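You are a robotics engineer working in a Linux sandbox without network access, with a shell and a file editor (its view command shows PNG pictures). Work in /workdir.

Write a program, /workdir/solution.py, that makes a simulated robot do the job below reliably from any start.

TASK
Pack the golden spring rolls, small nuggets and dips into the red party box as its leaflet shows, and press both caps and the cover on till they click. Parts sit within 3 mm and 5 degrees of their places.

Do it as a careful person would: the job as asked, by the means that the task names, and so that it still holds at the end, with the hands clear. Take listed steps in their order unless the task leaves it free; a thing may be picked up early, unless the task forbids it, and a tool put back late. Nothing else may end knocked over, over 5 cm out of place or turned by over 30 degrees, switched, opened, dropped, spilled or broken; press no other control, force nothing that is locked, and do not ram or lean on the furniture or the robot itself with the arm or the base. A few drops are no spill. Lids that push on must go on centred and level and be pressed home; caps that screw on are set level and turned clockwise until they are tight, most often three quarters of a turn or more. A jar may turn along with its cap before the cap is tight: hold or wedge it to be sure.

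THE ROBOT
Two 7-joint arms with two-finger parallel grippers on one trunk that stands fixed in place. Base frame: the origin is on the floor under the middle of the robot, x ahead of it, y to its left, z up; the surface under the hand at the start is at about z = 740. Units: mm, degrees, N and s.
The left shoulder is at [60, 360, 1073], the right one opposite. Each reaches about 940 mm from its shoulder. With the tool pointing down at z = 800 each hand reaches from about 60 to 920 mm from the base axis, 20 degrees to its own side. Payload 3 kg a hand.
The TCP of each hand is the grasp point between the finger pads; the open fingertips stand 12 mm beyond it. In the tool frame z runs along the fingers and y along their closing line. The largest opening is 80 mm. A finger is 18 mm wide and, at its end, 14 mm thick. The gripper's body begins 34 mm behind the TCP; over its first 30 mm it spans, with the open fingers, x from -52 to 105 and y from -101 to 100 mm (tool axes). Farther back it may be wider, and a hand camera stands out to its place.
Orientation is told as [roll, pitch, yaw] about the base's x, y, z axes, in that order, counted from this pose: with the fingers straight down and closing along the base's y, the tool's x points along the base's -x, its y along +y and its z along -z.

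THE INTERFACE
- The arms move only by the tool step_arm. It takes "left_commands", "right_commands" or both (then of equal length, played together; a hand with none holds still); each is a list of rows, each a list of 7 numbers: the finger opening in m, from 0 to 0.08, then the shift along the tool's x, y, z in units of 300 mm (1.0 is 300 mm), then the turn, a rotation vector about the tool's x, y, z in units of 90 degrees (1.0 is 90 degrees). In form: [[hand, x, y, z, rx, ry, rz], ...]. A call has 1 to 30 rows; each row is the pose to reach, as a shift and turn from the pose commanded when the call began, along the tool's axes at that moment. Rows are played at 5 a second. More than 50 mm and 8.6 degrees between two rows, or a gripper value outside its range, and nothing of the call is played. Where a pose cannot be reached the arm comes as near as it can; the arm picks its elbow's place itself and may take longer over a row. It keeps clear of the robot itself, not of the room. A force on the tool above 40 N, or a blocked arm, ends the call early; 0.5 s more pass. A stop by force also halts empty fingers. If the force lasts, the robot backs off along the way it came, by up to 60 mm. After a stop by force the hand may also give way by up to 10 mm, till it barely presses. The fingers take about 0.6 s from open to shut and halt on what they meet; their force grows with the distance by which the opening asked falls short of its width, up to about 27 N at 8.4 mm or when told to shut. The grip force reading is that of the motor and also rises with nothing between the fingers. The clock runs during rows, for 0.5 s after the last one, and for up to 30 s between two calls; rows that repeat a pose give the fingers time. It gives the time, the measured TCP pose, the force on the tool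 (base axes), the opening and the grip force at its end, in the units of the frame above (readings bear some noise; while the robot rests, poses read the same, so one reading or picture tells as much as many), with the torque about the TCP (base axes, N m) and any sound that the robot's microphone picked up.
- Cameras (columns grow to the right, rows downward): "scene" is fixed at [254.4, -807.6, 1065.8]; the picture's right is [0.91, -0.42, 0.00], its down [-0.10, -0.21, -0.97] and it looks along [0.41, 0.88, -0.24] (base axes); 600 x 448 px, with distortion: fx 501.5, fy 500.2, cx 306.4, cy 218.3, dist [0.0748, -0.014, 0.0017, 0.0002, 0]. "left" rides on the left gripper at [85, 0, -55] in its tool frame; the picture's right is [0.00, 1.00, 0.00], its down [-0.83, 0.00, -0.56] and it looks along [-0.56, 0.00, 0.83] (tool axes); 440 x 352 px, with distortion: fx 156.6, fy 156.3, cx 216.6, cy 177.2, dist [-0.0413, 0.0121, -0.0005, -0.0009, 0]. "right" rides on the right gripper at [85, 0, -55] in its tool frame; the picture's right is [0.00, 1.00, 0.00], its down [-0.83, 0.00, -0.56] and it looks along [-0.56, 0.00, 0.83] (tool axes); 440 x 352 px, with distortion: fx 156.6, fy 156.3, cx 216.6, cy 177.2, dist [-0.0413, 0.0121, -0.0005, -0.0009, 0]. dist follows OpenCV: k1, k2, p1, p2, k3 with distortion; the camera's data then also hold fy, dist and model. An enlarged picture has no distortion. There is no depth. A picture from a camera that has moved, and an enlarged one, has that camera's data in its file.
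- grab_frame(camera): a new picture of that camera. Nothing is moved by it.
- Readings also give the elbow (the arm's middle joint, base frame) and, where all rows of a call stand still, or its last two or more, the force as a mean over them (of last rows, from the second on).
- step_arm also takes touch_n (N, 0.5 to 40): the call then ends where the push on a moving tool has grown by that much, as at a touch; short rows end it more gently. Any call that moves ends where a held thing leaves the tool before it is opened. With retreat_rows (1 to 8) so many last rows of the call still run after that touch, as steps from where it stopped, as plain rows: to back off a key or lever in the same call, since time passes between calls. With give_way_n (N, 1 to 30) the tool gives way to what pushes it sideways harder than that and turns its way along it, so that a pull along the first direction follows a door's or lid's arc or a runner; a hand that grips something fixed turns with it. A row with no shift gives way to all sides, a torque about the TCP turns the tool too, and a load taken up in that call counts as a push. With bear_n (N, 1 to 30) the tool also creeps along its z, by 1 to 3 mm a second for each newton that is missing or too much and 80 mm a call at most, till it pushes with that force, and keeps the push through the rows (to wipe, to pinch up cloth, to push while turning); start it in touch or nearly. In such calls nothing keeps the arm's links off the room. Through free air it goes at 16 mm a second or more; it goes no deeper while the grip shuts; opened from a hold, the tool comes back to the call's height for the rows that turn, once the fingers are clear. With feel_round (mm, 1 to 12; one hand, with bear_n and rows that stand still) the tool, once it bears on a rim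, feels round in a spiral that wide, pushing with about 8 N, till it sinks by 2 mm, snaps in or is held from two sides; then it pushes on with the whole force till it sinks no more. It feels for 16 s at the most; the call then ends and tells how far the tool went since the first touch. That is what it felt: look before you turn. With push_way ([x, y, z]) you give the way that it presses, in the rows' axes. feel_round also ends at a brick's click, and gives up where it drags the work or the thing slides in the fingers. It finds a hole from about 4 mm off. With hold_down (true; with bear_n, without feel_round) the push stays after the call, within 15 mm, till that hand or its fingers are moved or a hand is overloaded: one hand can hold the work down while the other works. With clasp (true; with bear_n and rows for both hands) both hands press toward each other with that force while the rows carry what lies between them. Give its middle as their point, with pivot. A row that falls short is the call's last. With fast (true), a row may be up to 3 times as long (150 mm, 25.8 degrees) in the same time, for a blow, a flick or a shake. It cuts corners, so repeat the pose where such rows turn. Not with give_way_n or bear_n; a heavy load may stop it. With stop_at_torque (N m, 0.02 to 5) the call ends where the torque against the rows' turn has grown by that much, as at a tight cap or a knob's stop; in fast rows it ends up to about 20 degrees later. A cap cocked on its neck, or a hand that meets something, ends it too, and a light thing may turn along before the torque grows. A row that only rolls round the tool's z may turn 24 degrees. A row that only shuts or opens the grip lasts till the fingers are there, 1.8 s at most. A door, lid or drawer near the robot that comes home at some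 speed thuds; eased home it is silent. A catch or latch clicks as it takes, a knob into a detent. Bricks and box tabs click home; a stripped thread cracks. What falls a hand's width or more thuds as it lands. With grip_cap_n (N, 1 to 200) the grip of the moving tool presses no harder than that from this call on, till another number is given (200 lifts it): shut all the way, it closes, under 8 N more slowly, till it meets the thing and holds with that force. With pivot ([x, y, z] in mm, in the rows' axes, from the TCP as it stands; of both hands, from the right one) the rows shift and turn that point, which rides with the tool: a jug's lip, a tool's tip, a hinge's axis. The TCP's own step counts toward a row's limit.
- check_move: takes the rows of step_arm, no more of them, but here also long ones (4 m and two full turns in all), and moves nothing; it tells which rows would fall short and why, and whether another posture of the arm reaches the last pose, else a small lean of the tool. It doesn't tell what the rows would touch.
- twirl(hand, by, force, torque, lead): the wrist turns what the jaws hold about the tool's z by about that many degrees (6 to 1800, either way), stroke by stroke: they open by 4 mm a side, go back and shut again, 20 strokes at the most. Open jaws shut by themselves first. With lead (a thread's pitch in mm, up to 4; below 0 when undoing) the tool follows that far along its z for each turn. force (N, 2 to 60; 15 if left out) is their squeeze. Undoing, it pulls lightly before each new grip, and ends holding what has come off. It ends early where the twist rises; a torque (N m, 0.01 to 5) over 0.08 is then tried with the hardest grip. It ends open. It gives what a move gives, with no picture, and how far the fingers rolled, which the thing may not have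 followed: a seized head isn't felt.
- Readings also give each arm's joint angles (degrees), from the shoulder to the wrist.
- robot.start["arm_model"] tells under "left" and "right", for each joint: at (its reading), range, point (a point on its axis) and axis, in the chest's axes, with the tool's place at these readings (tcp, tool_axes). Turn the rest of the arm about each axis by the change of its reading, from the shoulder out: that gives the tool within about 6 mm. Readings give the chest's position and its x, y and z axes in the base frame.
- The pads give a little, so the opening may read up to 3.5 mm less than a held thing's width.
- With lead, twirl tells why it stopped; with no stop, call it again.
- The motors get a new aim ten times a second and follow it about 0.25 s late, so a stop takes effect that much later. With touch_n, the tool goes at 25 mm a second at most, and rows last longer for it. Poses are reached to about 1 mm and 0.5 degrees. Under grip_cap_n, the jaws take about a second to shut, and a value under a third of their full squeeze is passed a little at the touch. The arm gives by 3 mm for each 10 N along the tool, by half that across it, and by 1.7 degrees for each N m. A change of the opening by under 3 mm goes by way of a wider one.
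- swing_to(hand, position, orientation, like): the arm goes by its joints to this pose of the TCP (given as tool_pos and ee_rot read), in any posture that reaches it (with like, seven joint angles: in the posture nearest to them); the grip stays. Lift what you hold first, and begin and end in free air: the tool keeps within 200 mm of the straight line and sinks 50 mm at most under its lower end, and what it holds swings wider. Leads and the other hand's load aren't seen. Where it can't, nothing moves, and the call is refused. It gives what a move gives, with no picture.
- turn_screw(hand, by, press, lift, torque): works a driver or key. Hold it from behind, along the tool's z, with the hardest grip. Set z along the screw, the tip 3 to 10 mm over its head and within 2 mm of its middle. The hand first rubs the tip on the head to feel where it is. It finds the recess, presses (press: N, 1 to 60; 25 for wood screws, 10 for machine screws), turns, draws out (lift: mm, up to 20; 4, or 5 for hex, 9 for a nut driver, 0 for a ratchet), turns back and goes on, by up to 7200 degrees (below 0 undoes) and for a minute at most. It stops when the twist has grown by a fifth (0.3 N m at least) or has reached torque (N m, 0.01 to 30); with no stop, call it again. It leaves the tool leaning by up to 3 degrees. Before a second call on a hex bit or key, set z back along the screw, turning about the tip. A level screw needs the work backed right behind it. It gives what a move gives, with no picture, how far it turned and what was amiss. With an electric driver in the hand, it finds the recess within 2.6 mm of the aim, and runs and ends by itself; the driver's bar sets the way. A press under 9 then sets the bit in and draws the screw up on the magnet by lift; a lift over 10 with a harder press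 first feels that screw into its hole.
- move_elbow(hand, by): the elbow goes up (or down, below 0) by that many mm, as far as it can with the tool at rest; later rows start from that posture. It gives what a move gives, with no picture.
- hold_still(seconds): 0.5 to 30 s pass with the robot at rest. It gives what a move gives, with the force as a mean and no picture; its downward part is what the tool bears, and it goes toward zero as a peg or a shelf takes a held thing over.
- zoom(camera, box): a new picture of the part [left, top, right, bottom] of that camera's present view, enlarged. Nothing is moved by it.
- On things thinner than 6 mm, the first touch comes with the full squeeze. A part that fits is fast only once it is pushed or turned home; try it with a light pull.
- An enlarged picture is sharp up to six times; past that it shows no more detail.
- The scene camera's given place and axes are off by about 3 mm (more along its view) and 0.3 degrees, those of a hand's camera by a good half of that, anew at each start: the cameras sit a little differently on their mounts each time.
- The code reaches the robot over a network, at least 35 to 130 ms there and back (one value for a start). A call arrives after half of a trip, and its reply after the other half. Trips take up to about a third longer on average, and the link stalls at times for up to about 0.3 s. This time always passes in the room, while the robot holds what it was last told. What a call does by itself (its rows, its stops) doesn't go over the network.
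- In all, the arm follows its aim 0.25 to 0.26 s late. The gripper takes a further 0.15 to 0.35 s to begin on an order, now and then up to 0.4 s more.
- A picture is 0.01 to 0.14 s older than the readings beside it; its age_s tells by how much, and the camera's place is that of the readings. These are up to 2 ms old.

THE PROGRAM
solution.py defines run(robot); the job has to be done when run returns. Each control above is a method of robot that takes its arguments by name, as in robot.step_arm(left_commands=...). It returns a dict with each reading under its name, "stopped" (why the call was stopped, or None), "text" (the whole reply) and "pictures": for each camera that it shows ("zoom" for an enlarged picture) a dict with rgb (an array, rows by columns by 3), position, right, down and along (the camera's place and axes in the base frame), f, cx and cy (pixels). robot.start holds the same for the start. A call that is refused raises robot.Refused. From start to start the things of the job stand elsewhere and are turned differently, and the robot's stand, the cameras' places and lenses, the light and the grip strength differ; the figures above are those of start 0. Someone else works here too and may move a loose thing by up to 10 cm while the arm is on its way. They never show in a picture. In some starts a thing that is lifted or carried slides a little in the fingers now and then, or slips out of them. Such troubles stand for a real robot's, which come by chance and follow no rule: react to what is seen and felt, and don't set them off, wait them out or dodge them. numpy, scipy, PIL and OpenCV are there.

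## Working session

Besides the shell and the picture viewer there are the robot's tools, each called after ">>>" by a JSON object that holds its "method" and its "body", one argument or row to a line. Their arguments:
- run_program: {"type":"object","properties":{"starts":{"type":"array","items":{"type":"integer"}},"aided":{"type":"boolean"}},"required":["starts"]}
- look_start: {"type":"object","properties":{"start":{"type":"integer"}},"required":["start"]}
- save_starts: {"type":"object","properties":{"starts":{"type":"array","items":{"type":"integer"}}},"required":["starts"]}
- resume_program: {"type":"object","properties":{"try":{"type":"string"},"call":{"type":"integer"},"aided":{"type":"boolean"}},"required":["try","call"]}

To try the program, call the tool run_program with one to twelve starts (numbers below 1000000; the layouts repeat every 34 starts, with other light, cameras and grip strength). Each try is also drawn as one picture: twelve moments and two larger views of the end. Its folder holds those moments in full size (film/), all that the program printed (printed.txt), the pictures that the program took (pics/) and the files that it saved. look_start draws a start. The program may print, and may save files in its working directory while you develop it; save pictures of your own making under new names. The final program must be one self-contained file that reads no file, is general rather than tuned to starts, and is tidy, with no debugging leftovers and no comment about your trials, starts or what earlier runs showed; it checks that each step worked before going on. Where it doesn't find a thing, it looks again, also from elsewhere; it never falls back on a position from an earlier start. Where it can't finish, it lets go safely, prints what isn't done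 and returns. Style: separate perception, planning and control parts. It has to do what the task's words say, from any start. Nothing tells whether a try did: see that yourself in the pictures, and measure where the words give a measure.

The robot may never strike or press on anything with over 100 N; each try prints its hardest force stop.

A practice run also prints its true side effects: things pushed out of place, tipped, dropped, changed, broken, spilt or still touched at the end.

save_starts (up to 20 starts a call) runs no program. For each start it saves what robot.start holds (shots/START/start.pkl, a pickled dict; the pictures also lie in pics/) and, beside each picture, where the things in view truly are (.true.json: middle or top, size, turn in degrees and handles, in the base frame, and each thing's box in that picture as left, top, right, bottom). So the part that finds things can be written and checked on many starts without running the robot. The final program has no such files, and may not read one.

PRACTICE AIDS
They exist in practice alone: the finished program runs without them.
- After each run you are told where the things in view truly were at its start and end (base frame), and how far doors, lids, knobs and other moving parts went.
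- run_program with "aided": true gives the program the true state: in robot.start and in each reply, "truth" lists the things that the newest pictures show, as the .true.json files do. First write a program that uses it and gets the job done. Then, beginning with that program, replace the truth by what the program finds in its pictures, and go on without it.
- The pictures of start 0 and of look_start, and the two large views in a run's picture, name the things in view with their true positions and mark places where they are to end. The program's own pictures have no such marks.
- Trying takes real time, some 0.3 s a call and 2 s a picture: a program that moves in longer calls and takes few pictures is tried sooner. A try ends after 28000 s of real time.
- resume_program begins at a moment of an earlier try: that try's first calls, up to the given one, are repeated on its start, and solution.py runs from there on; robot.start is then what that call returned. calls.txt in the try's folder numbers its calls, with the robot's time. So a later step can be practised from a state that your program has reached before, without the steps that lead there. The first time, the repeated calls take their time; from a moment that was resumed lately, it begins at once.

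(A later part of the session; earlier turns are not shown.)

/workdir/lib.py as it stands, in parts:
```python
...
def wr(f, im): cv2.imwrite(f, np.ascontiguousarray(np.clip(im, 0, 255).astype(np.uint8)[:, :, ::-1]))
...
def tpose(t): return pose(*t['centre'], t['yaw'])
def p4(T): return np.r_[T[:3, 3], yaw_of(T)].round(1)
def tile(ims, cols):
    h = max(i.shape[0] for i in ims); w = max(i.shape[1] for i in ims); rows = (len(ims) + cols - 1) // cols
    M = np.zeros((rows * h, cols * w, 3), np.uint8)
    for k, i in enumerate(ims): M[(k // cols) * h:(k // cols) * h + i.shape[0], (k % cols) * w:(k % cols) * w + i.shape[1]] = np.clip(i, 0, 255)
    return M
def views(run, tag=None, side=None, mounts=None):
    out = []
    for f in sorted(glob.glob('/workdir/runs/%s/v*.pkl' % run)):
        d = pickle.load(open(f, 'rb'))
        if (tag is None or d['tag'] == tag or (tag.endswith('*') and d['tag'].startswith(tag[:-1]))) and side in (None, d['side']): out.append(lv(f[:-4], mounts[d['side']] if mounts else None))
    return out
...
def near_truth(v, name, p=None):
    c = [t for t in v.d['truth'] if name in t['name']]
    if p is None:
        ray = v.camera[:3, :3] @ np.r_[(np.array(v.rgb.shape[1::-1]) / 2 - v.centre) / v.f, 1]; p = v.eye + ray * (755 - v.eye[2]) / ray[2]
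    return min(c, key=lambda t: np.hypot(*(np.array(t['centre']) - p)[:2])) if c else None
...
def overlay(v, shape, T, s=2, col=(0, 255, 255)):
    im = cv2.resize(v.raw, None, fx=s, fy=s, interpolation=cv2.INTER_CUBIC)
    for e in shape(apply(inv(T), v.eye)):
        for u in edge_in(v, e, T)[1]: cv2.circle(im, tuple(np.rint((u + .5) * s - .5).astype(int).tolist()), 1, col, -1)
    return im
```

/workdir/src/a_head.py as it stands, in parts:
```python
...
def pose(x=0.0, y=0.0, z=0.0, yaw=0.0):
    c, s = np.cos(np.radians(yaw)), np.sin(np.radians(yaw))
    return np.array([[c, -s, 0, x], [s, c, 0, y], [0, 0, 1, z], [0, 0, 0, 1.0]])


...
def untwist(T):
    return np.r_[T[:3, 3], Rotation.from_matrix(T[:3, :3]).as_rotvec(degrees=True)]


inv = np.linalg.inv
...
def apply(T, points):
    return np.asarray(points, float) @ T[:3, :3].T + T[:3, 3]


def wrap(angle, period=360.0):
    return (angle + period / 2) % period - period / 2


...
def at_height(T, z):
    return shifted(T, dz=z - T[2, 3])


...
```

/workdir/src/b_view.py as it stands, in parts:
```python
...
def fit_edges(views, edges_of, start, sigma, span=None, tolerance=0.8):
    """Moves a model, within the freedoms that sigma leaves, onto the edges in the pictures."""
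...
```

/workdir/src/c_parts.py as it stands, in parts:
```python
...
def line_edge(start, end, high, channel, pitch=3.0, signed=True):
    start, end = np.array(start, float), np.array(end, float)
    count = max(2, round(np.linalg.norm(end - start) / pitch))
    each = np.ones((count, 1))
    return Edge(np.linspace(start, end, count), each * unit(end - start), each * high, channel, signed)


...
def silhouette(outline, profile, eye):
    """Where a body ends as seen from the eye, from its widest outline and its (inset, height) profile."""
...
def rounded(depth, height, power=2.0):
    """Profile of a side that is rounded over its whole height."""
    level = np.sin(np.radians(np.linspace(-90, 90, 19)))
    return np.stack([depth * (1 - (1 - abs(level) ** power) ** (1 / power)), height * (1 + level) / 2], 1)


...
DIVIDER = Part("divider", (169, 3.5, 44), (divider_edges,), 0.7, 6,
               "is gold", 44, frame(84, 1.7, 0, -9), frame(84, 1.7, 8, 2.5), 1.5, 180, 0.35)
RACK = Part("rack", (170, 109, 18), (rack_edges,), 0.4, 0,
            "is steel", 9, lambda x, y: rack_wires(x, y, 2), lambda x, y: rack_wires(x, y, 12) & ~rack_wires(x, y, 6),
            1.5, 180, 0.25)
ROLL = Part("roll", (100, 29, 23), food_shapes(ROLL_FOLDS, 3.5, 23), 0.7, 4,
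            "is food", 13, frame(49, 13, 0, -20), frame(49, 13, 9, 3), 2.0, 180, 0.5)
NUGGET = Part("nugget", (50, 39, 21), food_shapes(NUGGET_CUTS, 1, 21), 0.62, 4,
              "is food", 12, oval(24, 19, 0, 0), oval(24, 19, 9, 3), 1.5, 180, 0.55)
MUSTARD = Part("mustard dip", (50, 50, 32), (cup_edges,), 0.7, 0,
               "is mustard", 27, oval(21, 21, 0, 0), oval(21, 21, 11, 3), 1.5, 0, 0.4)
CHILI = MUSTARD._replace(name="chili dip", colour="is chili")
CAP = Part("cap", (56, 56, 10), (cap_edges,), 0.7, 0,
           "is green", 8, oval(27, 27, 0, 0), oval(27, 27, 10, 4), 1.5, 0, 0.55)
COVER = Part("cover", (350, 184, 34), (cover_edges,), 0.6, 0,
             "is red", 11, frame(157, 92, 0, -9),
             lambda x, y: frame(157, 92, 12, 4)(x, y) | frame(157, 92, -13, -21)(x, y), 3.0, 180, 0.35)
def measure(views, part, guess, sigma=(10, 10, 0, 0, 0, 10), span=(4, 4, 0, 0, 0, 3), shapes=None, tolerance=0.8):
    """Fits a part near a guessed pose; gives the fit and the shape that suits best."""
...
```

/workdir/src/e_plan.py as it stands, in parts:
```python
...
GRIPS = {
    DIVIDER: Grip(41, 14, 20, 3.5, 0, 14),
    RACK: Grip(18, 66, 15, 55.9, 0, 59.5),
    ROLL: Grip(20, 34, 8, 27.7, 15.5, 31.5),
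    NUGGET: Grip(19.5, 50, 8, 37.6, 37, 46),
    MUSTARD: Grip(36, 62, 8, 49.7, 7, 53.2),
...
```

```bash
cd /workdir && cat > t17.py <<'EOF'
from lib import *
import time
PARTS={p.name:p for p in (DIVIDER,RACK,ROLL,NUGGET,MUSTARD,CHILI,CAP,COVER)}
NAME={'roll':'spring','mustard dip':'mustard','chili dip':'chili'}
def about(shape,h):
    return lambda eye:[e._replace(points=e.points-(0,0,h)) for e in shape(eye+(0,0,h))]
def held(view,part,shape,offset,span):
    h=GRIPS[part].height
    fit=fit_edges([view],about(shape,h),view.tool@offset@pose(z=h),(4,0.5,4,0,8,2.0*(part.period>0)),span)
    return inv(view.tool)@fit.pose@pose(z=-h),fit
def tr(v,part,T):
    c=[t for t in v.d['truth'] if NAME.get(part.name,part.name) in t['name']]
    if not c: return None,0
    t=min(c,key=lambda t:np.linalg.norm(np.array(t['centre'])-T[:3,3]))
    return apply(inv(T),t['centre'])-(0,0,part.size[2]/2),t['tilt']
if __name__=='__main__':
  for r in ['011_start35','011_start36','011_start41','011_start48','012_start35','012_start48']:
    vs=[v for v in views(r) if v.d['tag'].split()[0] in('over','shut','held')]
    for v in vs:
        kind,name=v.d['tag'].split(' ',1); part=PARTS[name]
        if sys.argv[1] not in name: continue
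        if kind=='over': over=v
        if kind=='shut':
            shut=v; shape=measure([over],part,v.d['extra'],span=None)[1]
        if kind=='held':
            t0=time.time()
            nominal=inv(v.tool)@v.d['extra']
            o0,f0=held(shut,part,shape,nominal,None)
            o1,f1=held(v,part,shape,o0,(6,0,6,0,13,0))
            mid=pose(z=part.size[2]/2)
            d=untwist(inv(o0@mid)@o1@mid); a=untwist(inv(nominal@mid)@o0@mid)
            T0,_=tr(shut,part,shut.tool@nominal); T1,tilt=tr(v,part,v.tool@nominal)
            print(r[-2:],v.name[-3:],'shut',a[[0,1,2,4,5]].round(1),'%.2f'%f0.support,'T',None if T0 is None else T0.round(1),'| slide',d[[0,1,2,4,5]].round(1),'%.2f'%f1.support,'T',None if T1 is None else (T1-T0).round(1),tilt,'sp',f1.spread[[0,2,4]].round(1),'%.1fs'%(time.time()-t0))
EOF
for k in divider dip cap cover rack; do echo $k; python3 t17.py $k; done
```

```text
divider
35 025 shut [ 2.1 -0.9  4.6  3.3  0. ] 0.83 T [0.8 0.6 0.3] | slide [-0.1  0.   0.1  0.8  0.1] 0.76 T [-0.5 -0.2 -0.4] 0 sp [0.5 1.3 1. ] 0.2s
35 033 shut [ 1.5 -0.9  4.5  3.7  0.1] 0.85 T [-0.8 -0.4 -0.2] | slide [-0.9  0.3 -0.4 -0.7  0.2] 0.69 T [-0.2  0.6  0.2] 0 sp [0.6 1.3 1. ] 0.2s
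36 024 shut [ 1.4  0.4  6.4  4.1 -0.2] 0.84 T [ 0.1 -0.4  0.1] | slide [-0.2  0.1 -3.7  0.6  0.2] 0.79 T [-0.5  0.2 -3.5] 0 sp [0.4 1.2 0.9] 0.3s
36 032 shut [ 1.2  0.4  5.9  4.2 -0.1] 0.85 T [0.1 0.4 0.5] | slide [-1.1  0.4 -0.2 -0.4  0.4] 0.79 T [-0.9 -0.6 -0.4] 0 sp [0.5 1.2 0.9] 0.2s
41 025 shut [1.4 0.5 5.9 3.9 0.1] 0.86 T [ 0.8 -0.5  0.3] | slide [-0.6  0.1  0.8 -0.6  0.2] 0.56 T [-0.6  1.1 -0.5] 0 sp [0.5 1.3 1. ] 0.2s
41 053 shut [ 0.7  0.5  4.2  3.8 -0. ] 0.84 T [-0.5 -0.5 -1.3] | slide [-1.   0.1  0.4 -2.4  0.2] 0.64 T [ 0.5  0.4 -0. ] 0 sp [0.6 1.4 1.1] 0.2s
48 025 shut [ 0.6  0.7  4.8  3.6 -0.2] 0.86 T [-1.1 -0.2  0.2] | slide [-0.9  0.1  1.9 -1.4  0.2] 0.64 T [ 0.   0.7 -0.5] 0 sp [0.6 1.2 1. ] 0.2s
48 033 shut [ 1.4  0.7  5.2  3.3 -0.1] 0.78 T [ 0.2 -0.2  0.7] | slide [ 0.2 -0.3 -1.1  2.9 -0.4] 0.63 T [ 0.7  0.1 -0.3] 0 sp [1.4 2.1 2.6] 0.2s
35 024 shut [ 0.4 -0.7  4.3  3.1  0. ] 0.87 T [-0.3  0.5  0.1] | slide [-0.4  0.3  2.2 -0.8  0.4] 0.61 T [-0.6 -0.2  0. ] 0 sp [0.6 1.3 1. ] 0.2s
48 024 shut [ 0.1  1.4  5.7  3.6 -0.3] 0.86 T [-1.7 -0.3  0.5] | slide [-0.2 -0.2  0.1  1.2 -0.2] 0.65 T [ 0.4  0.2 -0.2] 0 sp [0.5 1.2 0.9] 0.2s
dip
35 137 shut [ 0.1 -0.2 -0.8 -0.1  0. ] 0.88 T [-0.8  0.3 -0.4] | slide [-0.2 -0.   0.1  0.1 -0. ] 0.88 T [ 1.1 -0.4 -0.2] 0 sp [0.3 0.3 0.4] 0.1s
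35 146 shut [ 0.5  0.5 -0.1  0.6  0. ] 0.80 T [ 1.6 -0.   0.6] | slide [ 1.   0.4  0.8 -0.5  0. ] 0.71 T [-0.3  0.1 -0.5] 10 sp [0.4 0.4 0.4] 0.1s
41 155 shut [ 0.2  0.2 -0.1 -0.2  0. ] 0.86 T [-0.4  0.2  0.6] | slide [-0.1 -0.   0.   0.1  0. ] 0.81 T [ 0.3 -0.4 -0.5] 0 sp [0.4 0.3 0.4] 0.1s
41 164 shut [-0.1 -0.5 -0.1  0.3 -0. ] 0.86 T [-0.2 -0.3  0.3] | slide [ 0.3  0.1  0.2 -0.1  0. ] 0.70 T [-0.2  0.5  0.3] 10 sp [0.4 0.3 0.4] 0.1s
48 129 shut [ 1.5  0.1 -1.  -0.3  0. ] 0.86 T [ 1.1 -0.3 -0.3] | slide [-0.2  0.   0.1  0.1  0. ] 0.88 T [-0.1  0.1 -0.3] 0 sp [0.4 0.3 0.4] 0.1s
35 032 shut [ 0.6 -0.2  0.   0.1 -0. ] 0.87 T [-0.6 -0.2  0.4] | slide [-0.2 -0.1  0.1  0.1  0. ] 0.91 T [ 0.4  0.2 -0. ] 0 sp [0.4 0.3 0.4] 0.1s
35 040 shut [ 0.6  0.4 -0.4  0.5  0. ] 0.83 T [0.4 0.2 0.2] | slide [ 0.2  0.1  0.2  0.  -0. ] 0.77 T [0.2 0.4 0.2] 0 sp [0.4 0.3 0.4] 0.1s
48 032 shut [ 0.7  0.1 -0.9  0.   0. ] 0.86 T [ 0.3 -0.2 -0.1] | slide [ 0.1  0.  -0.1 -0.1 -0. ] 0.88 T [ 0.9  0.1 -0.6] 0 sp [0.4 0.3 0.3] 0.1s
48 044 shut [-1.1 -0.2 -1.1  0.2 -0. ] 0.83 T [-0.9 -0.  -0.6] | slide [-0.1 -0.  -0.1  0.2  0. ] 0.76 T [-0.4 -0.7  0.3] 0 sp [0.4 0.3 0.4] 0.1s
cap
35 053 shut [-0.4 -0.2  0.3 -0.8 -0. ] 0.87 T None | slide [-0.2  0.2  0.3  0.3  0. ] 0.70 T None 0 sp [0.7 0.6 0.6] 0.1s
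35 082 shut [-0.2 -0.2 -2.2 -0.9  0. ] 0.87 T None | slide [-0.  -0.2  0.1  0.2  0. ] 0.82 T None 0 sp [0.6 0.6 0.6] 0.1s
48 056 shut [ 1.7  0.1 -1.8 -0.4 -0. ] 0.94 T None | slide [ 1.4 -0.2 -1.  -0.7  0. ] 0.68 T None 0 sp [1.  0.8 0.7] 0.1s
48 072 shut [-0.9 -0.1 -0.4  0.5 -0. ] 0.86 T None | slide [-0.2 -0.  -0.2  0.1 -0. ] 0.75 T None 0 sp [0.7 0.6 0.6] 0.1s
cover
35 094 shut [ 1.  -0.4 -0.5  0.1  0.1] 0.92 T None | slide [-0.3  0.2 -0.1 -0.1  0.1] 0.91 T None 0 sp [0.5 0.  0. ] 0.6s
48 084 shut [ 4.3  0.7 -0.9  0.3 -0. ] 0.92 T None | slide [ 0.4 -0.  -0.1  0.   0. ] 0.92 T None 0 sp [0.6 0.  0. ] 0.6s
rack
35 041 shut [-1.  -0.6 -1.9  0.4 -0.2] 0.54 T [-1.5  0.3 -0.4] | slide [ 0.6 -0.   0.4 -0.2 -0. ] 0.38 T [ 1.  -0.4  0.2] 0 sp [0.1 0.1 0.1] 0.7s
36 040 shut [-0.1  0.4 -0.8  0.1  0. ] 0.52 T [ 0.1 -0.1  0.5] | slide [ 2.  -0.   0.2  0.6 -0.3] 0.48 T [ 0.6 -0.1  0.1] 0 sp [0.1 0.1 0.1] 0.8s
41 061 shut [-0.6  0.4 -1.8  0.3  0.2] 0.58 T [-0.2 -0.6 -0.2] | slide [-0.4 -0.   0.3 -0.1  0. ] 0.49 T [0.2 0.2 0.4] 0 sp [0.1 0.1 0.1] 0.7s
48 041 shut [ 0.6  0.4 -2.2  0.3 -0. ] 0.59 T [ 1.3  0.4 -0.3] | slide [ 0.8 -0.1  0.3  0.  -0. ] 0.49 T [ 0.3 -0.4 -0.4] 0 sp [0.1 0.1 0.1] 1.0s
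```

```bash
cd /workdir && for k in nugget roll; do echo $k; python3 t17.py $k | cut -c1-150; done
```

```text
nugget
35 087 shut [-3.1 -0.6  0.6  6.6 -1. ] 0.66 T [-0.6 -0.3 -0.4] | slide [-0.5  0.1  0.1 -0.7 -1.8] 0.50 T [ 1.1  0.5 -0.8] 0 sp [0.6 0.5 1. ] 0.1s
35 095 shut [ 0.5  0.   0.1 10.3  1.3] 0.75 T [-0.4 -0.3  1.3] | slide [-2.6  0.3  1.5  1.3  1.9] 0.57 T [-0.2 -0.1 -1. ] 0 sp [0.8 0.5 1. ] 0.1s
35 103 shut [ 4.2  0.3 -2.3  4.8  0.9] 0.66 T [0.  0.  0.4] | slide [-4.1 -0.6  3.8 -0.2  0.8] 0.66 T [ 0.4  0.3 -0.2] 0 sp [0.6 0.5 0.9] 0.1s
35 111 shut [-1.6 -0.3  1.7  8.5  0.5] 0.77 T [0.6 0.4 0.8] | slide [-4.8 -0.3  4.5  3.7 -0.4] 0.55 T [-0.  -0.5 -0.3] 0 sp [0.6 0.4 0.8] 0.1s
35 121 shut [-1.3 -0.1  2.   6.1  0.3] 0.79 T [0.3 0.5 0.5] | slide [-1.4  0.4  0.8 -2.8  2.1] 0.56 T [ 0.1 -1.1  0.8] 0 sp [0.5 0.4 1.2] 0.1s
35 129 shut [ 1.7  0.4 -1.4 -6.5 -1.9] 0.61 T [-0.4 -0.3 -0.4] | slide [  3.7  -0.7   2.  -14.   -1.4] 0.50 T [-0.2 -0.2  0.7] 0 sp [0.4 0.6 1.5] 0.1s
36 081 shut [-0.3 -0.1 -0.4  2.9 -2.7] 0.63 T [ 0.1 -0.2  1. ] | slide [-1.1 -0.1  7.2 22.3  0.5] 0.59 T [-0.2 -0.4 -0.3] 0 sp [0.7 0.4 0.7] 0.1s
36 089 shut [ 3.4 -0.2 -1.5  5.6 -0.8] 0.66 T [1.1 0.1 0.5] | slide [-5.1 -0.5  3.4  1.9  4. ] 0.68 T [-0.2  0.1  0.3] 0 sp [0.6 0.4 0.9] 0.1s
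36 099 shut [-1.6 -0.6  2.   9.2  0.1] 0.72 T [ 0.3  0.4 -0.1] | slide [ 2.3  0.6  7.7  2.4 -2.1] 0.46 T [-0.3 -0.3  0.6] 0 sp [0.6 0.3 0.8] 0.1s
36 107 shut [ 1.5 -0.4 -0.8  9.7  2.3] 0.65 T [-0.1 -0.3 -0. ] | slide [  0.4   0.4   6.1 -13.1   0. ] 0.42 T [ 0.8  0.6 -0.6] 0 sp [0.7 0.5 1.3] 0.1s
36 115 shut [ 1.5 -0.3  0.5  3.8 -0.2] 0.73 T [ 1.3 -0.1  0.2] | slide [ 4.3 -0.2  0.4 -7.9 -1.3] 0.45 T [ 0.8 -0.5  0.9] 0 sp [0.5 0.4 2.2] 0.1s
36 123 shut [-0.2 -0.4  0.   5.   0.1] 0.75 T [ 0.7  0.  -1.1] | slide [-0.6  0.1  0.3 -3.  -1.7] 0.69 T [ 0.5 -0.6  0.5] 0 sp [0.5 0.3 0.8] 0.1s
41 103 shut [ 4.3  0.1 -1.6  0.8 -0.7] 0.65 T [ 0.4  0.5 -0.6] | slide [-3.5  0.1  2.4  7.4  1.2] 0.59 T [-0.1 -0.6  0.6] 0 sp [0.7 0.6 1. ] 0.1s
41 111 shut [ 5.6 -0.8 -1.   0.8 -1.3] 0.58 T [-0.9 -0.4  3.1] | slide [-2.2 -0.4  4.  13.9  0.8] 0.57 T [-0.4  0.2  0.6] 0 sp [0.7 0.5 0.8] 0.1s
41 119 shut [-2.6  0.   1.6  8.6  0.2] 0.71 T [-0.5 -0.   0.9] | slide [ 3.2  0.6  7.8  4.9 -1. ] 0.53 T [ 0.6  0.3 -1.2] 0 sp [0.6 0.3 0.7] 0.1s
41 129 shut [-1.  -0.1 -0.3  5.3 -2.1] 0.63 T [ 0.5 -0.2  0.3] | slide [-2.6 -1.1  5.6 -3.4  4.4] 0.56 T [ 0.   0.2 -0.6] 0 sp [0.6 0.4 1. ] 0.1s
41 137 shut [ 2.8  0.5 -2.2 -2.7 -0.6] 0.66 T [ 1.   0.1 -0.2] | slide [-7.8  0.3 -5.4  4.9 -1. ] 0.45 T [-0.1 -0.4 -0.9] 0 sp [0.5 0.6 1.2] 0.1s
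41 147 shut [-1.6  0.1  0.3  5.6  0.6] 0.80 T [-0.1  0.4 -0.6] | slide [ 0.1  0.1 -0.1 -7.2 -1.6] 0.47 T [ 0.4 -0.2  0.3] 0 sp [0.5 0.4 1.8] 0.1s
48 081 shut [-3.1  0.5  1.6  0.5 -2.7] 0.48 T [-0.  -0.1 -0.7] | slide [-2.   0.4  3.9 14.   2.7] 0.59 T [-0.2  0.3  0.2] 0 sp [0.6 0.5 0.8] 0.1s
48 089 shut [ 0.7  0.2 -1.6  0.7 -0.2] 0.73 T [-0.4  0.  -1.3] | slide [ 3.4  0.5 -5.6  6.4  0.2] 0.54 T [ 0.6 -0.2  0.8] 0 sp [0.5 0.5 0.8] 0.1s
48 097 shut [ 0.   0.3 -1.2  2.2 -2.9] 0.69 T [-0.1  0.   0.1] | slide [-0.7 -0.4  5.6 -7.7  1. ] 0.60 T [ 0.6 -0.5  0.5] 0 sp [0.5 0.5 1.1] 0.1s
48 105 shut [ 0.6  0.4 -1.  10.9  0.2] 0.69 T [ 0.4  0.2 -0.7] | slide [  0.9  -0.1   6.3 -16.6   0.7] 0.56 T [-0.9 -0.4  0.9] 0 sp [0.7 0.5 1.4] 0.1s
48 113 shut [ 2.4  0.3 -0.8 -2.6 -0.4] 0.66 T [ 1.6 -0.2 -0.6] | slide [-0.6  0.1 -3.5 16.9  0.4] 0.65 T [ 0.1 -0.1  0.6] 0 sp [0.5 0.4 0.7] 0.1s
48 121 shut [-3.2  0.1  1.1  9.7 -0.5] 0.66 T [-0.4 -0.4 -0.8] | slide [ -1.5  -0.6  -7.7 -11.4  -1.9] 0.56 T [0.3 1.  0.4] 0 sp [0.5 0.4 1.1] 0.1s
roll
35 049 shut [ 0.8 -0.  -0.6 -1.3  0.2] 0.79 T [-0.4 -0.6 -0.5] | slide [-1.7 -0.1  2.1  1.4  0.3] 0.74 T [-0.   0.3  0. ] 0 sp [0.3 0.6 0.5] 0.1s
35 057 shut [-0.4 -0.8  0.4  0.1 -0.2] 0.86 T [-0.4  0.1 -0. ] | slide [-0.4 -0.3 -0.  -1.   0.4] 0.69 T [-0.4  0.2  0. ] 1 sp [0.4 0.6 0.6] 0.1s
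35 065 shut [-1.   0.1  0.8  0.3 -0.1] 0.91 T [-1.3  0.5 -0.1] | slide [ 0.3  0.1  0.2 -0.   0.1] 0.69 T [-0.2 -0.8  0.5] 0 sp [0.3 0.4 0.5] 0.1s
35 075 shut [ 0.9 -0.6 -0.5  0.8 -0.4] 0.85 T [ 1.   0.1 -0.5] | slide [ 0.1  0.2 -0.2 -1.1  0.7] 0.69 T [-0.  -0.4  1. ] 0 sp [0.5 0.7 0.7] 0.1s
36 048 shut [ 0.3  0.8 -0.2 -1.  -0.1] 0.85 T [ 0.2  0.3 -0.8] | slide [-2.   0.5  2.7  1.2  0.7] 0.71 T [-0.8 -0.1  0.6] 0 sp [0.3 0.5 0.4] 0.1s
36 057 shut [-0.4  0.2 -1.8 -0.5  0.3] 0.76 T [-0.8  0.1 -2.7] | slide [-1.  -0.2 -1.2  2.2 -0.3] 0.80 T [ 0.2 -0.3 -0.1] 10 sp [0.4 0.6 0.6] 0.1s
36 065 shut [-0.   0.4  0.5 -0.5 -0.3] 0.89 T [-0.3  0.1 -0.4] | slide [ 1.  -0.2  4.9 11.2  0.3] 0.59 T [ 0.1 -0.5  0.2] 0 sp [0.3 0.6 0.7] 0.1s
36 073 shut [-0.5  0.2 -0.9  0.1  0. ] 0.87 T [ 0.5  0.1 -0.6] | slide [ 1.  -0.2  0.8  0.3  0.6] 0.60 T [-0.3  0.4  0.4] 1 sp [0.4 0.5 0.6] 0.1s
41 069 shut [-0.4  0.8  0.4 -1.  -0. ] 0.85 T [-0.3  0.2 -0.1] | slide [-0.8  0.1  0.9  0.2  0.4] 0.74 T [ 0.2 -0.7  0.4] 0 sp [0.3 0.5 0.5] 0.1s
41 079 shut [-0.2 -0.3 -0.7 -0.1 -0.1] 0.74 T [-0.9 -0.5 -1.2] | slide [ 0.3 -0.1  5.1 11.7 -0.4] 0.64 T [0.2 0.3 0.2] 0 sp [0.3 0.5 0.6] 0.1s
41 087 shut [-1.  -0.4 -0.7  0.5  0. ] 0.85 T [-0.5  0.3 -0.2] | slide [ 2.  -0.4  6.4  9.4  0.5] 0.53 T [ 0.6 -0.3  1.1] 0 sp [0.4 0.6 0.7] 0.1s
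41 095 shut [ 0.3 -0.3 -0.4  0.3 -0.3] 0.91 T [-0.   0.2 -0.3] | slide [-0.2  0.   4.5 12.7  0.3] 0.59 T [ 0.1 -0.   0.3] 0 sp [0.4 0.7 0.8] 0.1s
48 049 shut [-0.8  0.4 -0.7 -0.8  0. ] 0.89 T [-0.1  0.2 -1.1] | slide [-1.  -0.3  1.4  0.5 -0.5] 0.70 T [ 0.3 -0.1  0.3] 0 sp [0.3 0.5 0.5] 0.1s
48 057 shut [ 0.6 -0.3 -0.4  0.2 -0. ] 0.67 T [ 0.1  0.3 -0.1] | slide [-0.4 -0.2 -0.4  1.2 -0. ] 0.74 T [ 0.7 -0.7  0.7] 0 sp [0.3 0.5 0.5] 0.1s
48 065 shut [-0.3  0.5 -0.6  0.7 -0.2] 0.77 T [ 0.8 -0.2 -0.6] | slide [-0.8 -0.1  0.6 -0.2 -0.2] 0.75 T [-0.3  0.4  0.1] 0 sp [0.4 0.6 0.6] 0.1s
48 073 shut [-0.2 -0.2 -1.2  0.4 -0.3] 0.89 T [-0.2  0.1 -0.9] | slide [ 0.7 -0.2  4.7 12.8  1. ] 0.56 T [ 0.  -0.5  0.4] 0 sp [0.3 0.6 0.8] 0.1s
```

```bash
cd /workdir && for r in 35 36 41 48; do echo $r; sed -n '/== roll/,/== nugget/p' runs/011_start$r/log.txt | grep "==\|CHECK\|drag\|down" | cut -c1-120; done; python3 - <<'EOF'
from lib import *
for r in (35,36,41,48):
    v=views('011_start%d'%r,'check nugget')[-2]
    B=tpose([t for t in v.d['truth'] if 'box' in t['name']][0])
    print(r,[(t['name'][:8],p4(inv(B)@tpose(t)).tolist(),t['tilt']) for t in v.d['truth'] if 'spring' in t['name'] or 'rack' in t['name']])
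EOF
```

```text
35
[116 189] == roll [-92.   57.   11.5   0. ]
[138 229]   down [ 0.  -0.1  0.3  0.1  0.1 -0.2] [-0.4  0.4  0.1]
[144 237]   CHECK v051 [-0.5 -0.8  0.  -0.9] 0.94 T[-0.5 -1.4  0.  -0.7] t0
[144 237] == roll [-92.   19.   11.5   0. ]
[172 280]   down [-0.5  0.2  0.1 -0.1  0.2 -0.1] [ 0.1 -0.6  0.4]
[178 288]   CHECK v059 [ 0.  -0.4  0.  -0.5] 0.97 T[-0.1 -0.2  0.   0.2] t0
[178 288] == roll [-92.  -57.   11.5   0. ]
[204 327]   down [ 0.5 -0.4 -0.2  0.2  0.   0.3] [-0.1  0.  -1. ]
[211 339]   CHECK v067 [-2.   1.6  0.  -0.8] 0.95 T[-2.4  1.6  1.  -0.8] t8
[215 351]   drag touch [-0.8  0.1 -0.6 -0.2  0.1  0.2] [ 0.   0.3 -0.7]
[217 354]   drag end [-0.4  0.2 -0.5 -0.  -0.1 -0. ] [0.1 0.5 4.3]
[221 358]   CHECK v069 [-0.2 -1.3  0.  -0.3] 0.95 T[-0.3 -1.1  0.   0.2] t0
[221 358] == roll [-92.  -19.   11.5   0. ]
[244 398]   down [-0.6 -0.4  0.5  0.1 -0.1 -0. ] [ 0.  -0.2  0.1]
[250 406]   CHECK v077 [ 2.  -1.   0.  -0.9] 0.97 T[ 1.9 -1.3  0.  -0.8] t0
[256 420]   drag touch [-0.3  0.4 -0.6  0.   0.2 -0.3] [-0.2 -0.5  0.8]
[258 423]   drag end [-0.4 -0.7 -0.5 -0.1 -0.2  0.1] [-1.3 -0.6  5.8]
[262 426]   CHECK v079 [ 1.9 -0.1  0.  -0.6] 0.97 T[ 1.2 -0.4  0.  -0.8] t0
[268 440]   drag touch [ 0.6  0.5 -0.6  0.1  0.4  0.4] [0.5 0.4 0.2]
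[270 443]   drag end [-0.1  0.7 -0.5  0.   0.1 -0.4] [-2.3  0.5  5.7]
[274 447]   CHECK v081 [0.4 0.2 0.  0. ] 0.97 T[-0.  -0.5  0.   0.2] t0
[274 447] == nugget [-2.  56.7  4.  90. ]
36
[112 187] == roll [-92.   57.   11.5   0. ]
[133 225]   down [ 0.1 -0.   0.4  0.   0.   0.3] [-0.2  0.5 -0.4]
[139 234]   CHECK v050 [-0.2 -1.8  0.   0. ] 0.89 T[-0.6 -1.4  1.  -0.1] t6
[139 234] == roll [-92.   19.   11.5   0. ]
[163 277]   down [ 0.1  0.2  0.1 -0.  -0.2 -0.2] [ 0.2 -1.1  0.4]
[170 290]   CHECK v059 [-0.7  0.7  0.   0. ] 0.97 T[-1.1  0.9  0.  -0.1] t0
[170 290] == roll [-92.  -57.   11.5   0. ]
[192 328]   down [ 0.1 -0.2 -0.1 -0.2  0.1  0.2] [ 0.5 -0.2  0.3]
[199 340]   CHECK v067 [-0.3  0.7  0.   0.1] 0.96 T[0.1 0.2 1.  0. ] t3
[199 340] == roll [-92.  -19.   11.5   0. ]
[222 379]   down [-0.2 -0.4  0.1 -0.1 -0.1 -0.1] [-0.5 -0.6 -1. ]
[229 390]   CHECK v075 [ 0.4 -0.   0.  -0.3] 0.97 T[0.5 0.4 0.  0. ] t0
[229 390] == nugget [-2.  56.7  4.  90. ]
41
[164 301] == roll [-92.   57.   11.5   0. ]
[186 341]   down [ 0.1 -0.   0.5  0.   0.   0.1] [ 1.3 -0.6  0.1]
[192 349]   CHECK v071 [-0.4 -3.1  0.   0.3] 0.90 T[-0.4 -3.2  1.   0.5] t10
[196 362]   drag touch [ 0.6  0.  -2.4 -0.1  0.2  0.2] [-1.6 -0.3 -0.7]
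[198 365]   drag end [-0.2 -0.8 -0.6  0.   0.1 -0. ] [-0.7  0.2  3.2]
[202 369]   CHECK v073 [ 0.2  1.4  0.  -0.2] 0.95 T[-0.2  1.9  0.   0.6] t0
[202 369] == roll [-92.   19.   11.5   0. ]
[231 413]   down [-0.3 -0.2 -0.1 -0.2 -0.3 -0.3] [-0.9  0.1 -0.1]
[238 425]   CHECK v081 [-1.5  0.4  0.   0. ] 0.96 T[-1.7  0.8  0.   0.6] t0
[238 425] == roll [-92.  -57.   11.5   0. ]
[257 460]   down [ 0.1 -0.3  0.3  0.   0.   0. ] [ 0.1  0.5 -0.4]
[264 471]   CHECK v089 [-0.2  1.1  0.   0.1] 0.96 T[0.  1.8 0.  0.6] t0
[264 471] == roll [-92.  -19.   11.5   0. ]
[283 507]   down [ 0.   0.3 -0.1  0.1  0.   0.3] [ 0.3 -0.2 -1.1]
[290 519]   CHECK v097 [0.  0.  0.  0.4] 0.93 T[-0.3  0.2  0.   0.7] t0
[290 519] == nugget [-2.  56.7  4.  90. ]
48
[127 208] == roll [-92.   57.   11.5   0. ]
[150 249]   down [-0.1 -0.4  0.4  0.1  0.1  0.2] [-0.2 -0.1  0.2]
[156 258]   CHECK v051 [-0.6 -1.1  0.  -0. ] 0.90 T[ 0.  -1.2  1.   0.4] t7
[156 258] == roll [-92.   19.   11.5   0. ]
[182 298]   down [ 0.2  0.4 -0.2 -0.1  0.  -0.3] [-1.  -0.4 -0.7]
[189 310]   CHECK v059 [ 0.7 -0.2  0.  -0.2] 0.96 T[ 0.6 -0.4  1.   0.4] t1
[189 310] == roll [-92.  -57.   11.5   0. ]
[215 352]   down [-0.3 -0.2  0.4 -0.1 -0.1 -0.1] [ 0.2 -0.2 -0.7]
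[221 360]   CHECK v067 [0.6 0.6 0.  0.1] 0.97 T[0.8 0.5 0.  0.5] t0
[221 360] == roll [-92.  -19.   11.5   0. ]
[246 400]   down [-0.7 -0.2 -0.5  0.1  0.2 -0.3] [ 0.2 -0.3 -1.4]
[253 412]   CHECK v075 [-0.2 -0.2  0.   0.3] 0.97 T[-0.4  0.3  0.   0.5] t0
[253 412] == nugget [-2.  56.7  4.  90. ]
35 [('roll rac', [-93.0, -0.4, -13.0, 0.0], 0), ('golden s', [-92.0, 55.6, -3.0, 0.0], 0), ('golden s', [-91.4, -19.4, -3.0, 0.0], 0), ('golden s', [-91.7, 18.6, -3.0, 0.0], 0), ('golden s', [-92.0, -58.4, -3.0, 0.0], 0)]
36 [('roll rac', [-93.1, -0.8, -13.0, -0.0], 0), ('golden s', [-93.1, 56.3, -3.0, -0.0], 0), ('golden s', [-91.7, -18.8, -3.0, -0.0], 0), ('golden s', [-93.4, 19.3, -3.0, -0.0], 0), ('golden s', [-92.0, -56.8, -3.0, -0.0], 0)]
41 [('roll rac', [-92.6, 0.4, -13.0, 1.0], 0), ('golden s', [-92.7, 58.1, -3.0, 1.0], 0), ('golden s', [-92.4, -56.3, -3.0, 1.0], 0), ('golden s', [-94.1, 19.3, -3.0, 1.0], 0), ('golden s', [-92.4, -19.2, -3.0, 1.0], 0)]
48 [('roll rac', [-93.5, 1.4, -13.0, 180.0], 0), ('golden s', [-92.7, 57.7, -3.0, -0.0], 0), ('golden s', [-92.4, -55.1, -3.0, -0.0], 0), ('golden s', [-91.3, 19.3, -3.0, -0.0], 0), ('golden s', [-92.9, -17.8, -3.0, -0.0], 0)]
```

```bash
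cd /workdir && python3 - <<'EOF'
from lib import *
ims=[]
for r,tag,k in (('011_start35','close rack',0),('011_start35','over rack',0),('011_start35','shut rack',0),('011_start35','check rack',1),('011_start41','check rack',1),('011_start48','check rack',1)):
    v=views(r,tag)[k]; ims.append(cv2.resize(v.raw,None,fx=1.2,fy=1.2,interpolation=cv2.INTER_CUBIC))
wr('viz/a.png',tile(ims,3))
EOF
```

```text
(no output)
```

View /workdir/viz/a.png

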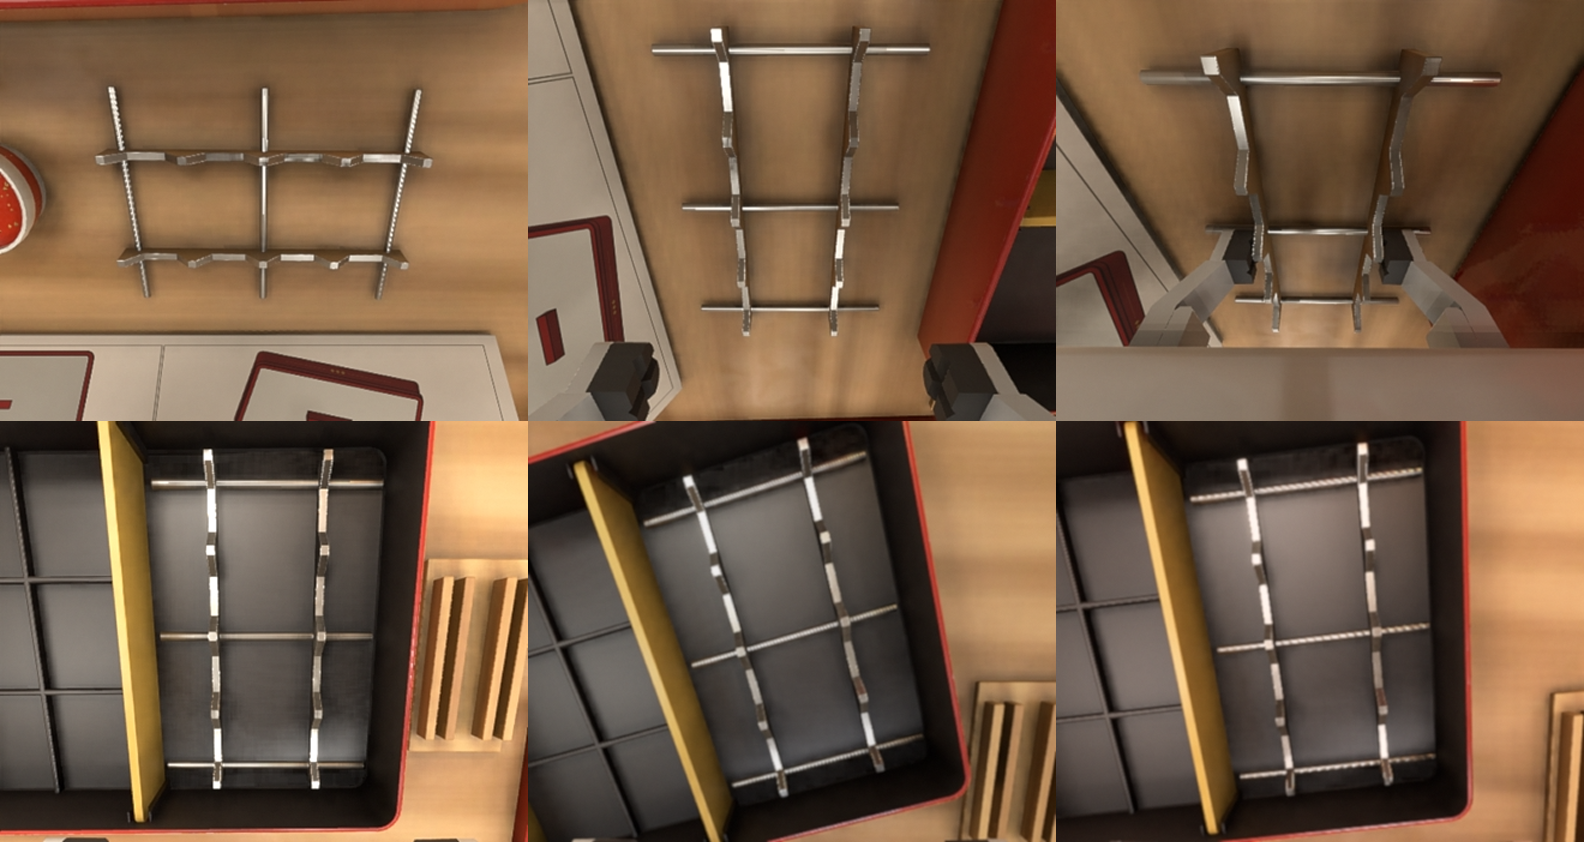

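```bash
cd /workdir && cat > t18.py <<'EOF'
from lib import *
def model(P,channel):
    def f(eye):
        edges=[]
        for s in (-1,1):
            for x in (-P['rx'],0,P['rx']):
                for first,last in ((-52,-31),(-21,21),(31,52)):
                    rod=line_edge((x+P['r']*s,first,P['rz']),(x+P['r']*s,last,P['rz']),(-s,0,0),channel,2.0)
                    edges.append(silhouette(rod,rounded(P['r'],2*P['r'])-(0,P['r']),eye))
                edges.append(line_edge((x-1,s*P['ry'],P['rz']),(x+1,s*P['ry'],P['rz']),(0,-s,0),channel,0.5))
            for y,inward in ((P['py']+P['pt'],-s),(P['py']-P['pt'],s)):
                top=line_edge((-77,s*y,0),(77,s*y,0),(0,inward,0),channel,2.0)
                top.points[:,2]=np.interp(abs(wrap(top.points[:,0],38)),[P['t0'],P['t1']],[P['hi'],P['lo']])
                edges.append(top)
        return edges
    return f
sets=[]
for r in (35,36,41,48):
    R='011_start%d'%r
    vs=views(R,'close rack')[-1:]+views(R,'over rack')[-1:]+views(R,'open rack')[-1:]
    sets.append((vs,at_height(tpose(near_truth(vs[0],'rack')),740)@pose(yaw=90),'pale'))
    vs=views(R,'check rack')[-1:]
    sets.append((vs,at_height(tpose(near_truth(vs[0],'rack')),744)@pose(yaw=90),'green'))
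def score(P,show=False):
    tot=0
    for vs,T,ch in sets:
        f=fit_edges(vs,model(P,ch),T,(3,3,0,0,0,3),None,0.5); tot+=f.support
        if show: print(ch,p4(inv(T)@f.pose),'%.2f'%f.support,['%.2f'%fit_edges([v],model(P,ch),T,(3,3,0,0,0,3)).support for v in vs])
    return tot/len(sets)
P=dict(rx=70,r=2,rz=6,ry=54.5,py=26,pt=1.5,t0=2,t1=10,hi=18,lo=8)
best=score(P,True)
for it in range(3):
    for k,st in (('rx',1),('rz',1),('r',.25),('py',.25),('pt',.25),('lo',1),('t1',1),('t0',1),('ry',.5)):
        for d in (st,-st):
            while True:
                Q=dict(P); Q[k]+=d; s=score(Q)
                if s>best+1e-3: P,best=Q,s
                else: break
    print(P,best)
score(P,True)
ims=[overlay(v,model(P,ch),fit_edges(vs,model(P,ch),T,(3,3,0,0,0,3)).pose,1.5) for vs,T,ch in sets[:2] for v in vs]
wr('viz/a.png',tile(ims,2))
EOF
time python3 t18.py
```

```text
pale [ 0.  -0.   0.   0.5] 0.33 ['0.55', '0.61', '0.47']
green [0.5 0.3 0.  0.3] 0.43 ['0.69']
pale [-0.5 -0.   0.   0.1] 0.27 ['0.57', '0.54', '0.46']
green [-0.5  0.5  0.  -0. ] 0.38 ['0.59']
pale [-0.7  0.2  0.   0. ] 0.20 ['0.57', '0.54', '0.37']
green [-0.7  0.1  0.  -0.4] 0.37 ['0.58']
pale [ 1.2  0.1  0.  -0.2] 0.32 ['0.58', '0.53', '0.31']
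green [-0.1 -0.5  0.  -0.6] 0.38 ['0.61']
{'rx': 69, 'r': 2.25, 'rz': 6, 'ry': 54.0, 'py': 25.25, 'pt': 1.5, 't0': 2, 't1': 12, 'hi': 18, 'lo': 8} 0.43420630835701923
{'rx': 69, 'r': 2.25, 'rz': 6, 'ry': 54.0, 'py': 25.25, 'pt': 1.5, 't0': 2, 't1': 12, 'hi': 18, 'lo': 8} 0.43420630835701923
{'rx': 69, 'r': 2.25, 'rz': 6, 'ry': 54.0, 'py': 25.25, 'pt': 1.5, 't0': 2, 't1': 12, 'hi': 18, 'lo': 8} 0.43420630835701923
pale [-0.4 -0.3  0.   0.3] 0.35 ['0.53', '0.52', '0.51']
green [-0.6  0.1  0.   0.3] 0.52 ['0.51']
pale [-0.1 -0.1  0.  -0.1] 0.41 ['0.50', '0.51', '0.49']
green [0.9 0.5 0.  0.3] 0.48 ['0.49']
pale [-0.4  0.3  0.  -0.3] 0.35 ['0.60', '0.57', '0.49']
green [ 0.6  0.5  0.  -0.3] 0.47 ['0.50']
pale [ 1.3 -0.4  0.  -0.1] 0.40 ['0.60', '0.53', '0.47']
green [ 0.9 -0.6  0.  -0.3] 0.49 ['0.49']
real	2m59.887s
user	2m45.332s
sys	0m0.352s
```

View /workdir/viz/a.png

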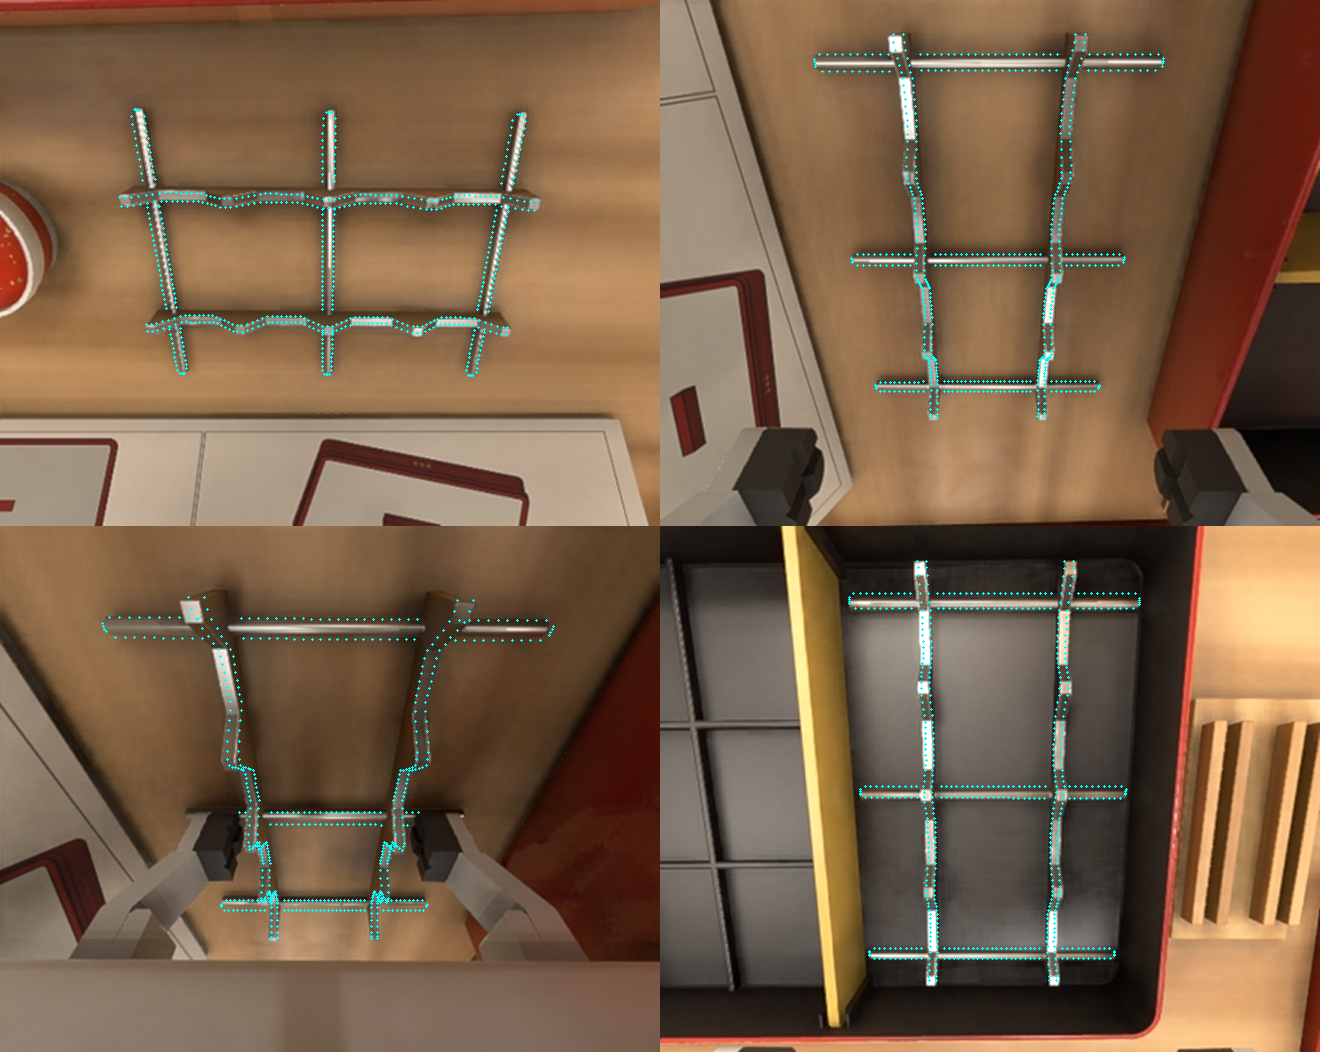

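```bash
cd /workdir && sed -i "s/^P=dict.*/P=dict(rx=70,r=1.4,rz=2,ry=54.5,py=26,pt=2,t0=2,t1=10,hi=18,lo=8)/; s/for it in range(3)/for it in range(2)/; s/('rx',1),('rz',1),('r',.25)/('rx',.5),('rz',.5),('r',.2)/" t18.py && time python3 t18.py
```

```text
pale [ 1.2 -0.4  0.   0.5] 0.58 ['0.93', '0.91', '0.65']
green [0.5 0.1 0.  0.4] 0.76 ['0.81']
pale [ 0.9 -0.2  0.  -0. ] 0.52 ['0.90', '0.84', '0.59']
green [-0.2  0.5  0.   0.3] 0.70 ['0.81']
pale [ 0.6  0.2  0.  -0.1] 0.56 ['0.88', '0.81', '0.59']
green [-0.5  0.4  0.  -0.3] 0.71 ['0.81']
pale [ 0.4 -0.5  0.  -0.2] 0.53 ['0.88', '0.81', '0.54']
green [-0.3 -0.6  0.  -0.3] 0.69 ['0.80']
{'rx': 70.5, 'r': 1.2, 'rz': 2.5, 'ry': 55.0, 'py': 26, 'pt': 2.25, 't0': 2, 't1': 10, 'hi': 18, 'lo': 8} 0.7720830766999334
{'rx': 70.5, 'r': 1.2, 'rz': 2.5, 'ry': 55.0, 'py': 26, 'pt': 2.25, 't0': 2, 't1': 10, 'hi': 18, 'lo': 8} 0.7720830766999334
pale [ 1.3 -0.4  0.   0.4] 0.67 ['0.95', '0.96', '0.80']
green [0.5 0.1 0.  0.4] 0.90 ['0.93']
pale [ 1.  -0.2  0.  -0.1] 0.63 ['0.91', '0.94', '0.73']
green [-0.3  0.5  0.   0.2] 0.88 ['0.90']
pale [ 0.8  0.2  0.  -0.1] 0.63 ['0.87', '0.91', '0.72']
green [-0.5  0.4  0.  -0.3] 0.90 ['0.91']
pale [ 0.2 -0.5  0.  -0.1] 0.69 ['0.91', '0.89', '0.64']
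green [-0.4 -0.6  0.  -0.3] 0.88 ['0.90']
real	1m21.476s
user	1m20.856s
sys	0m0.240s
```

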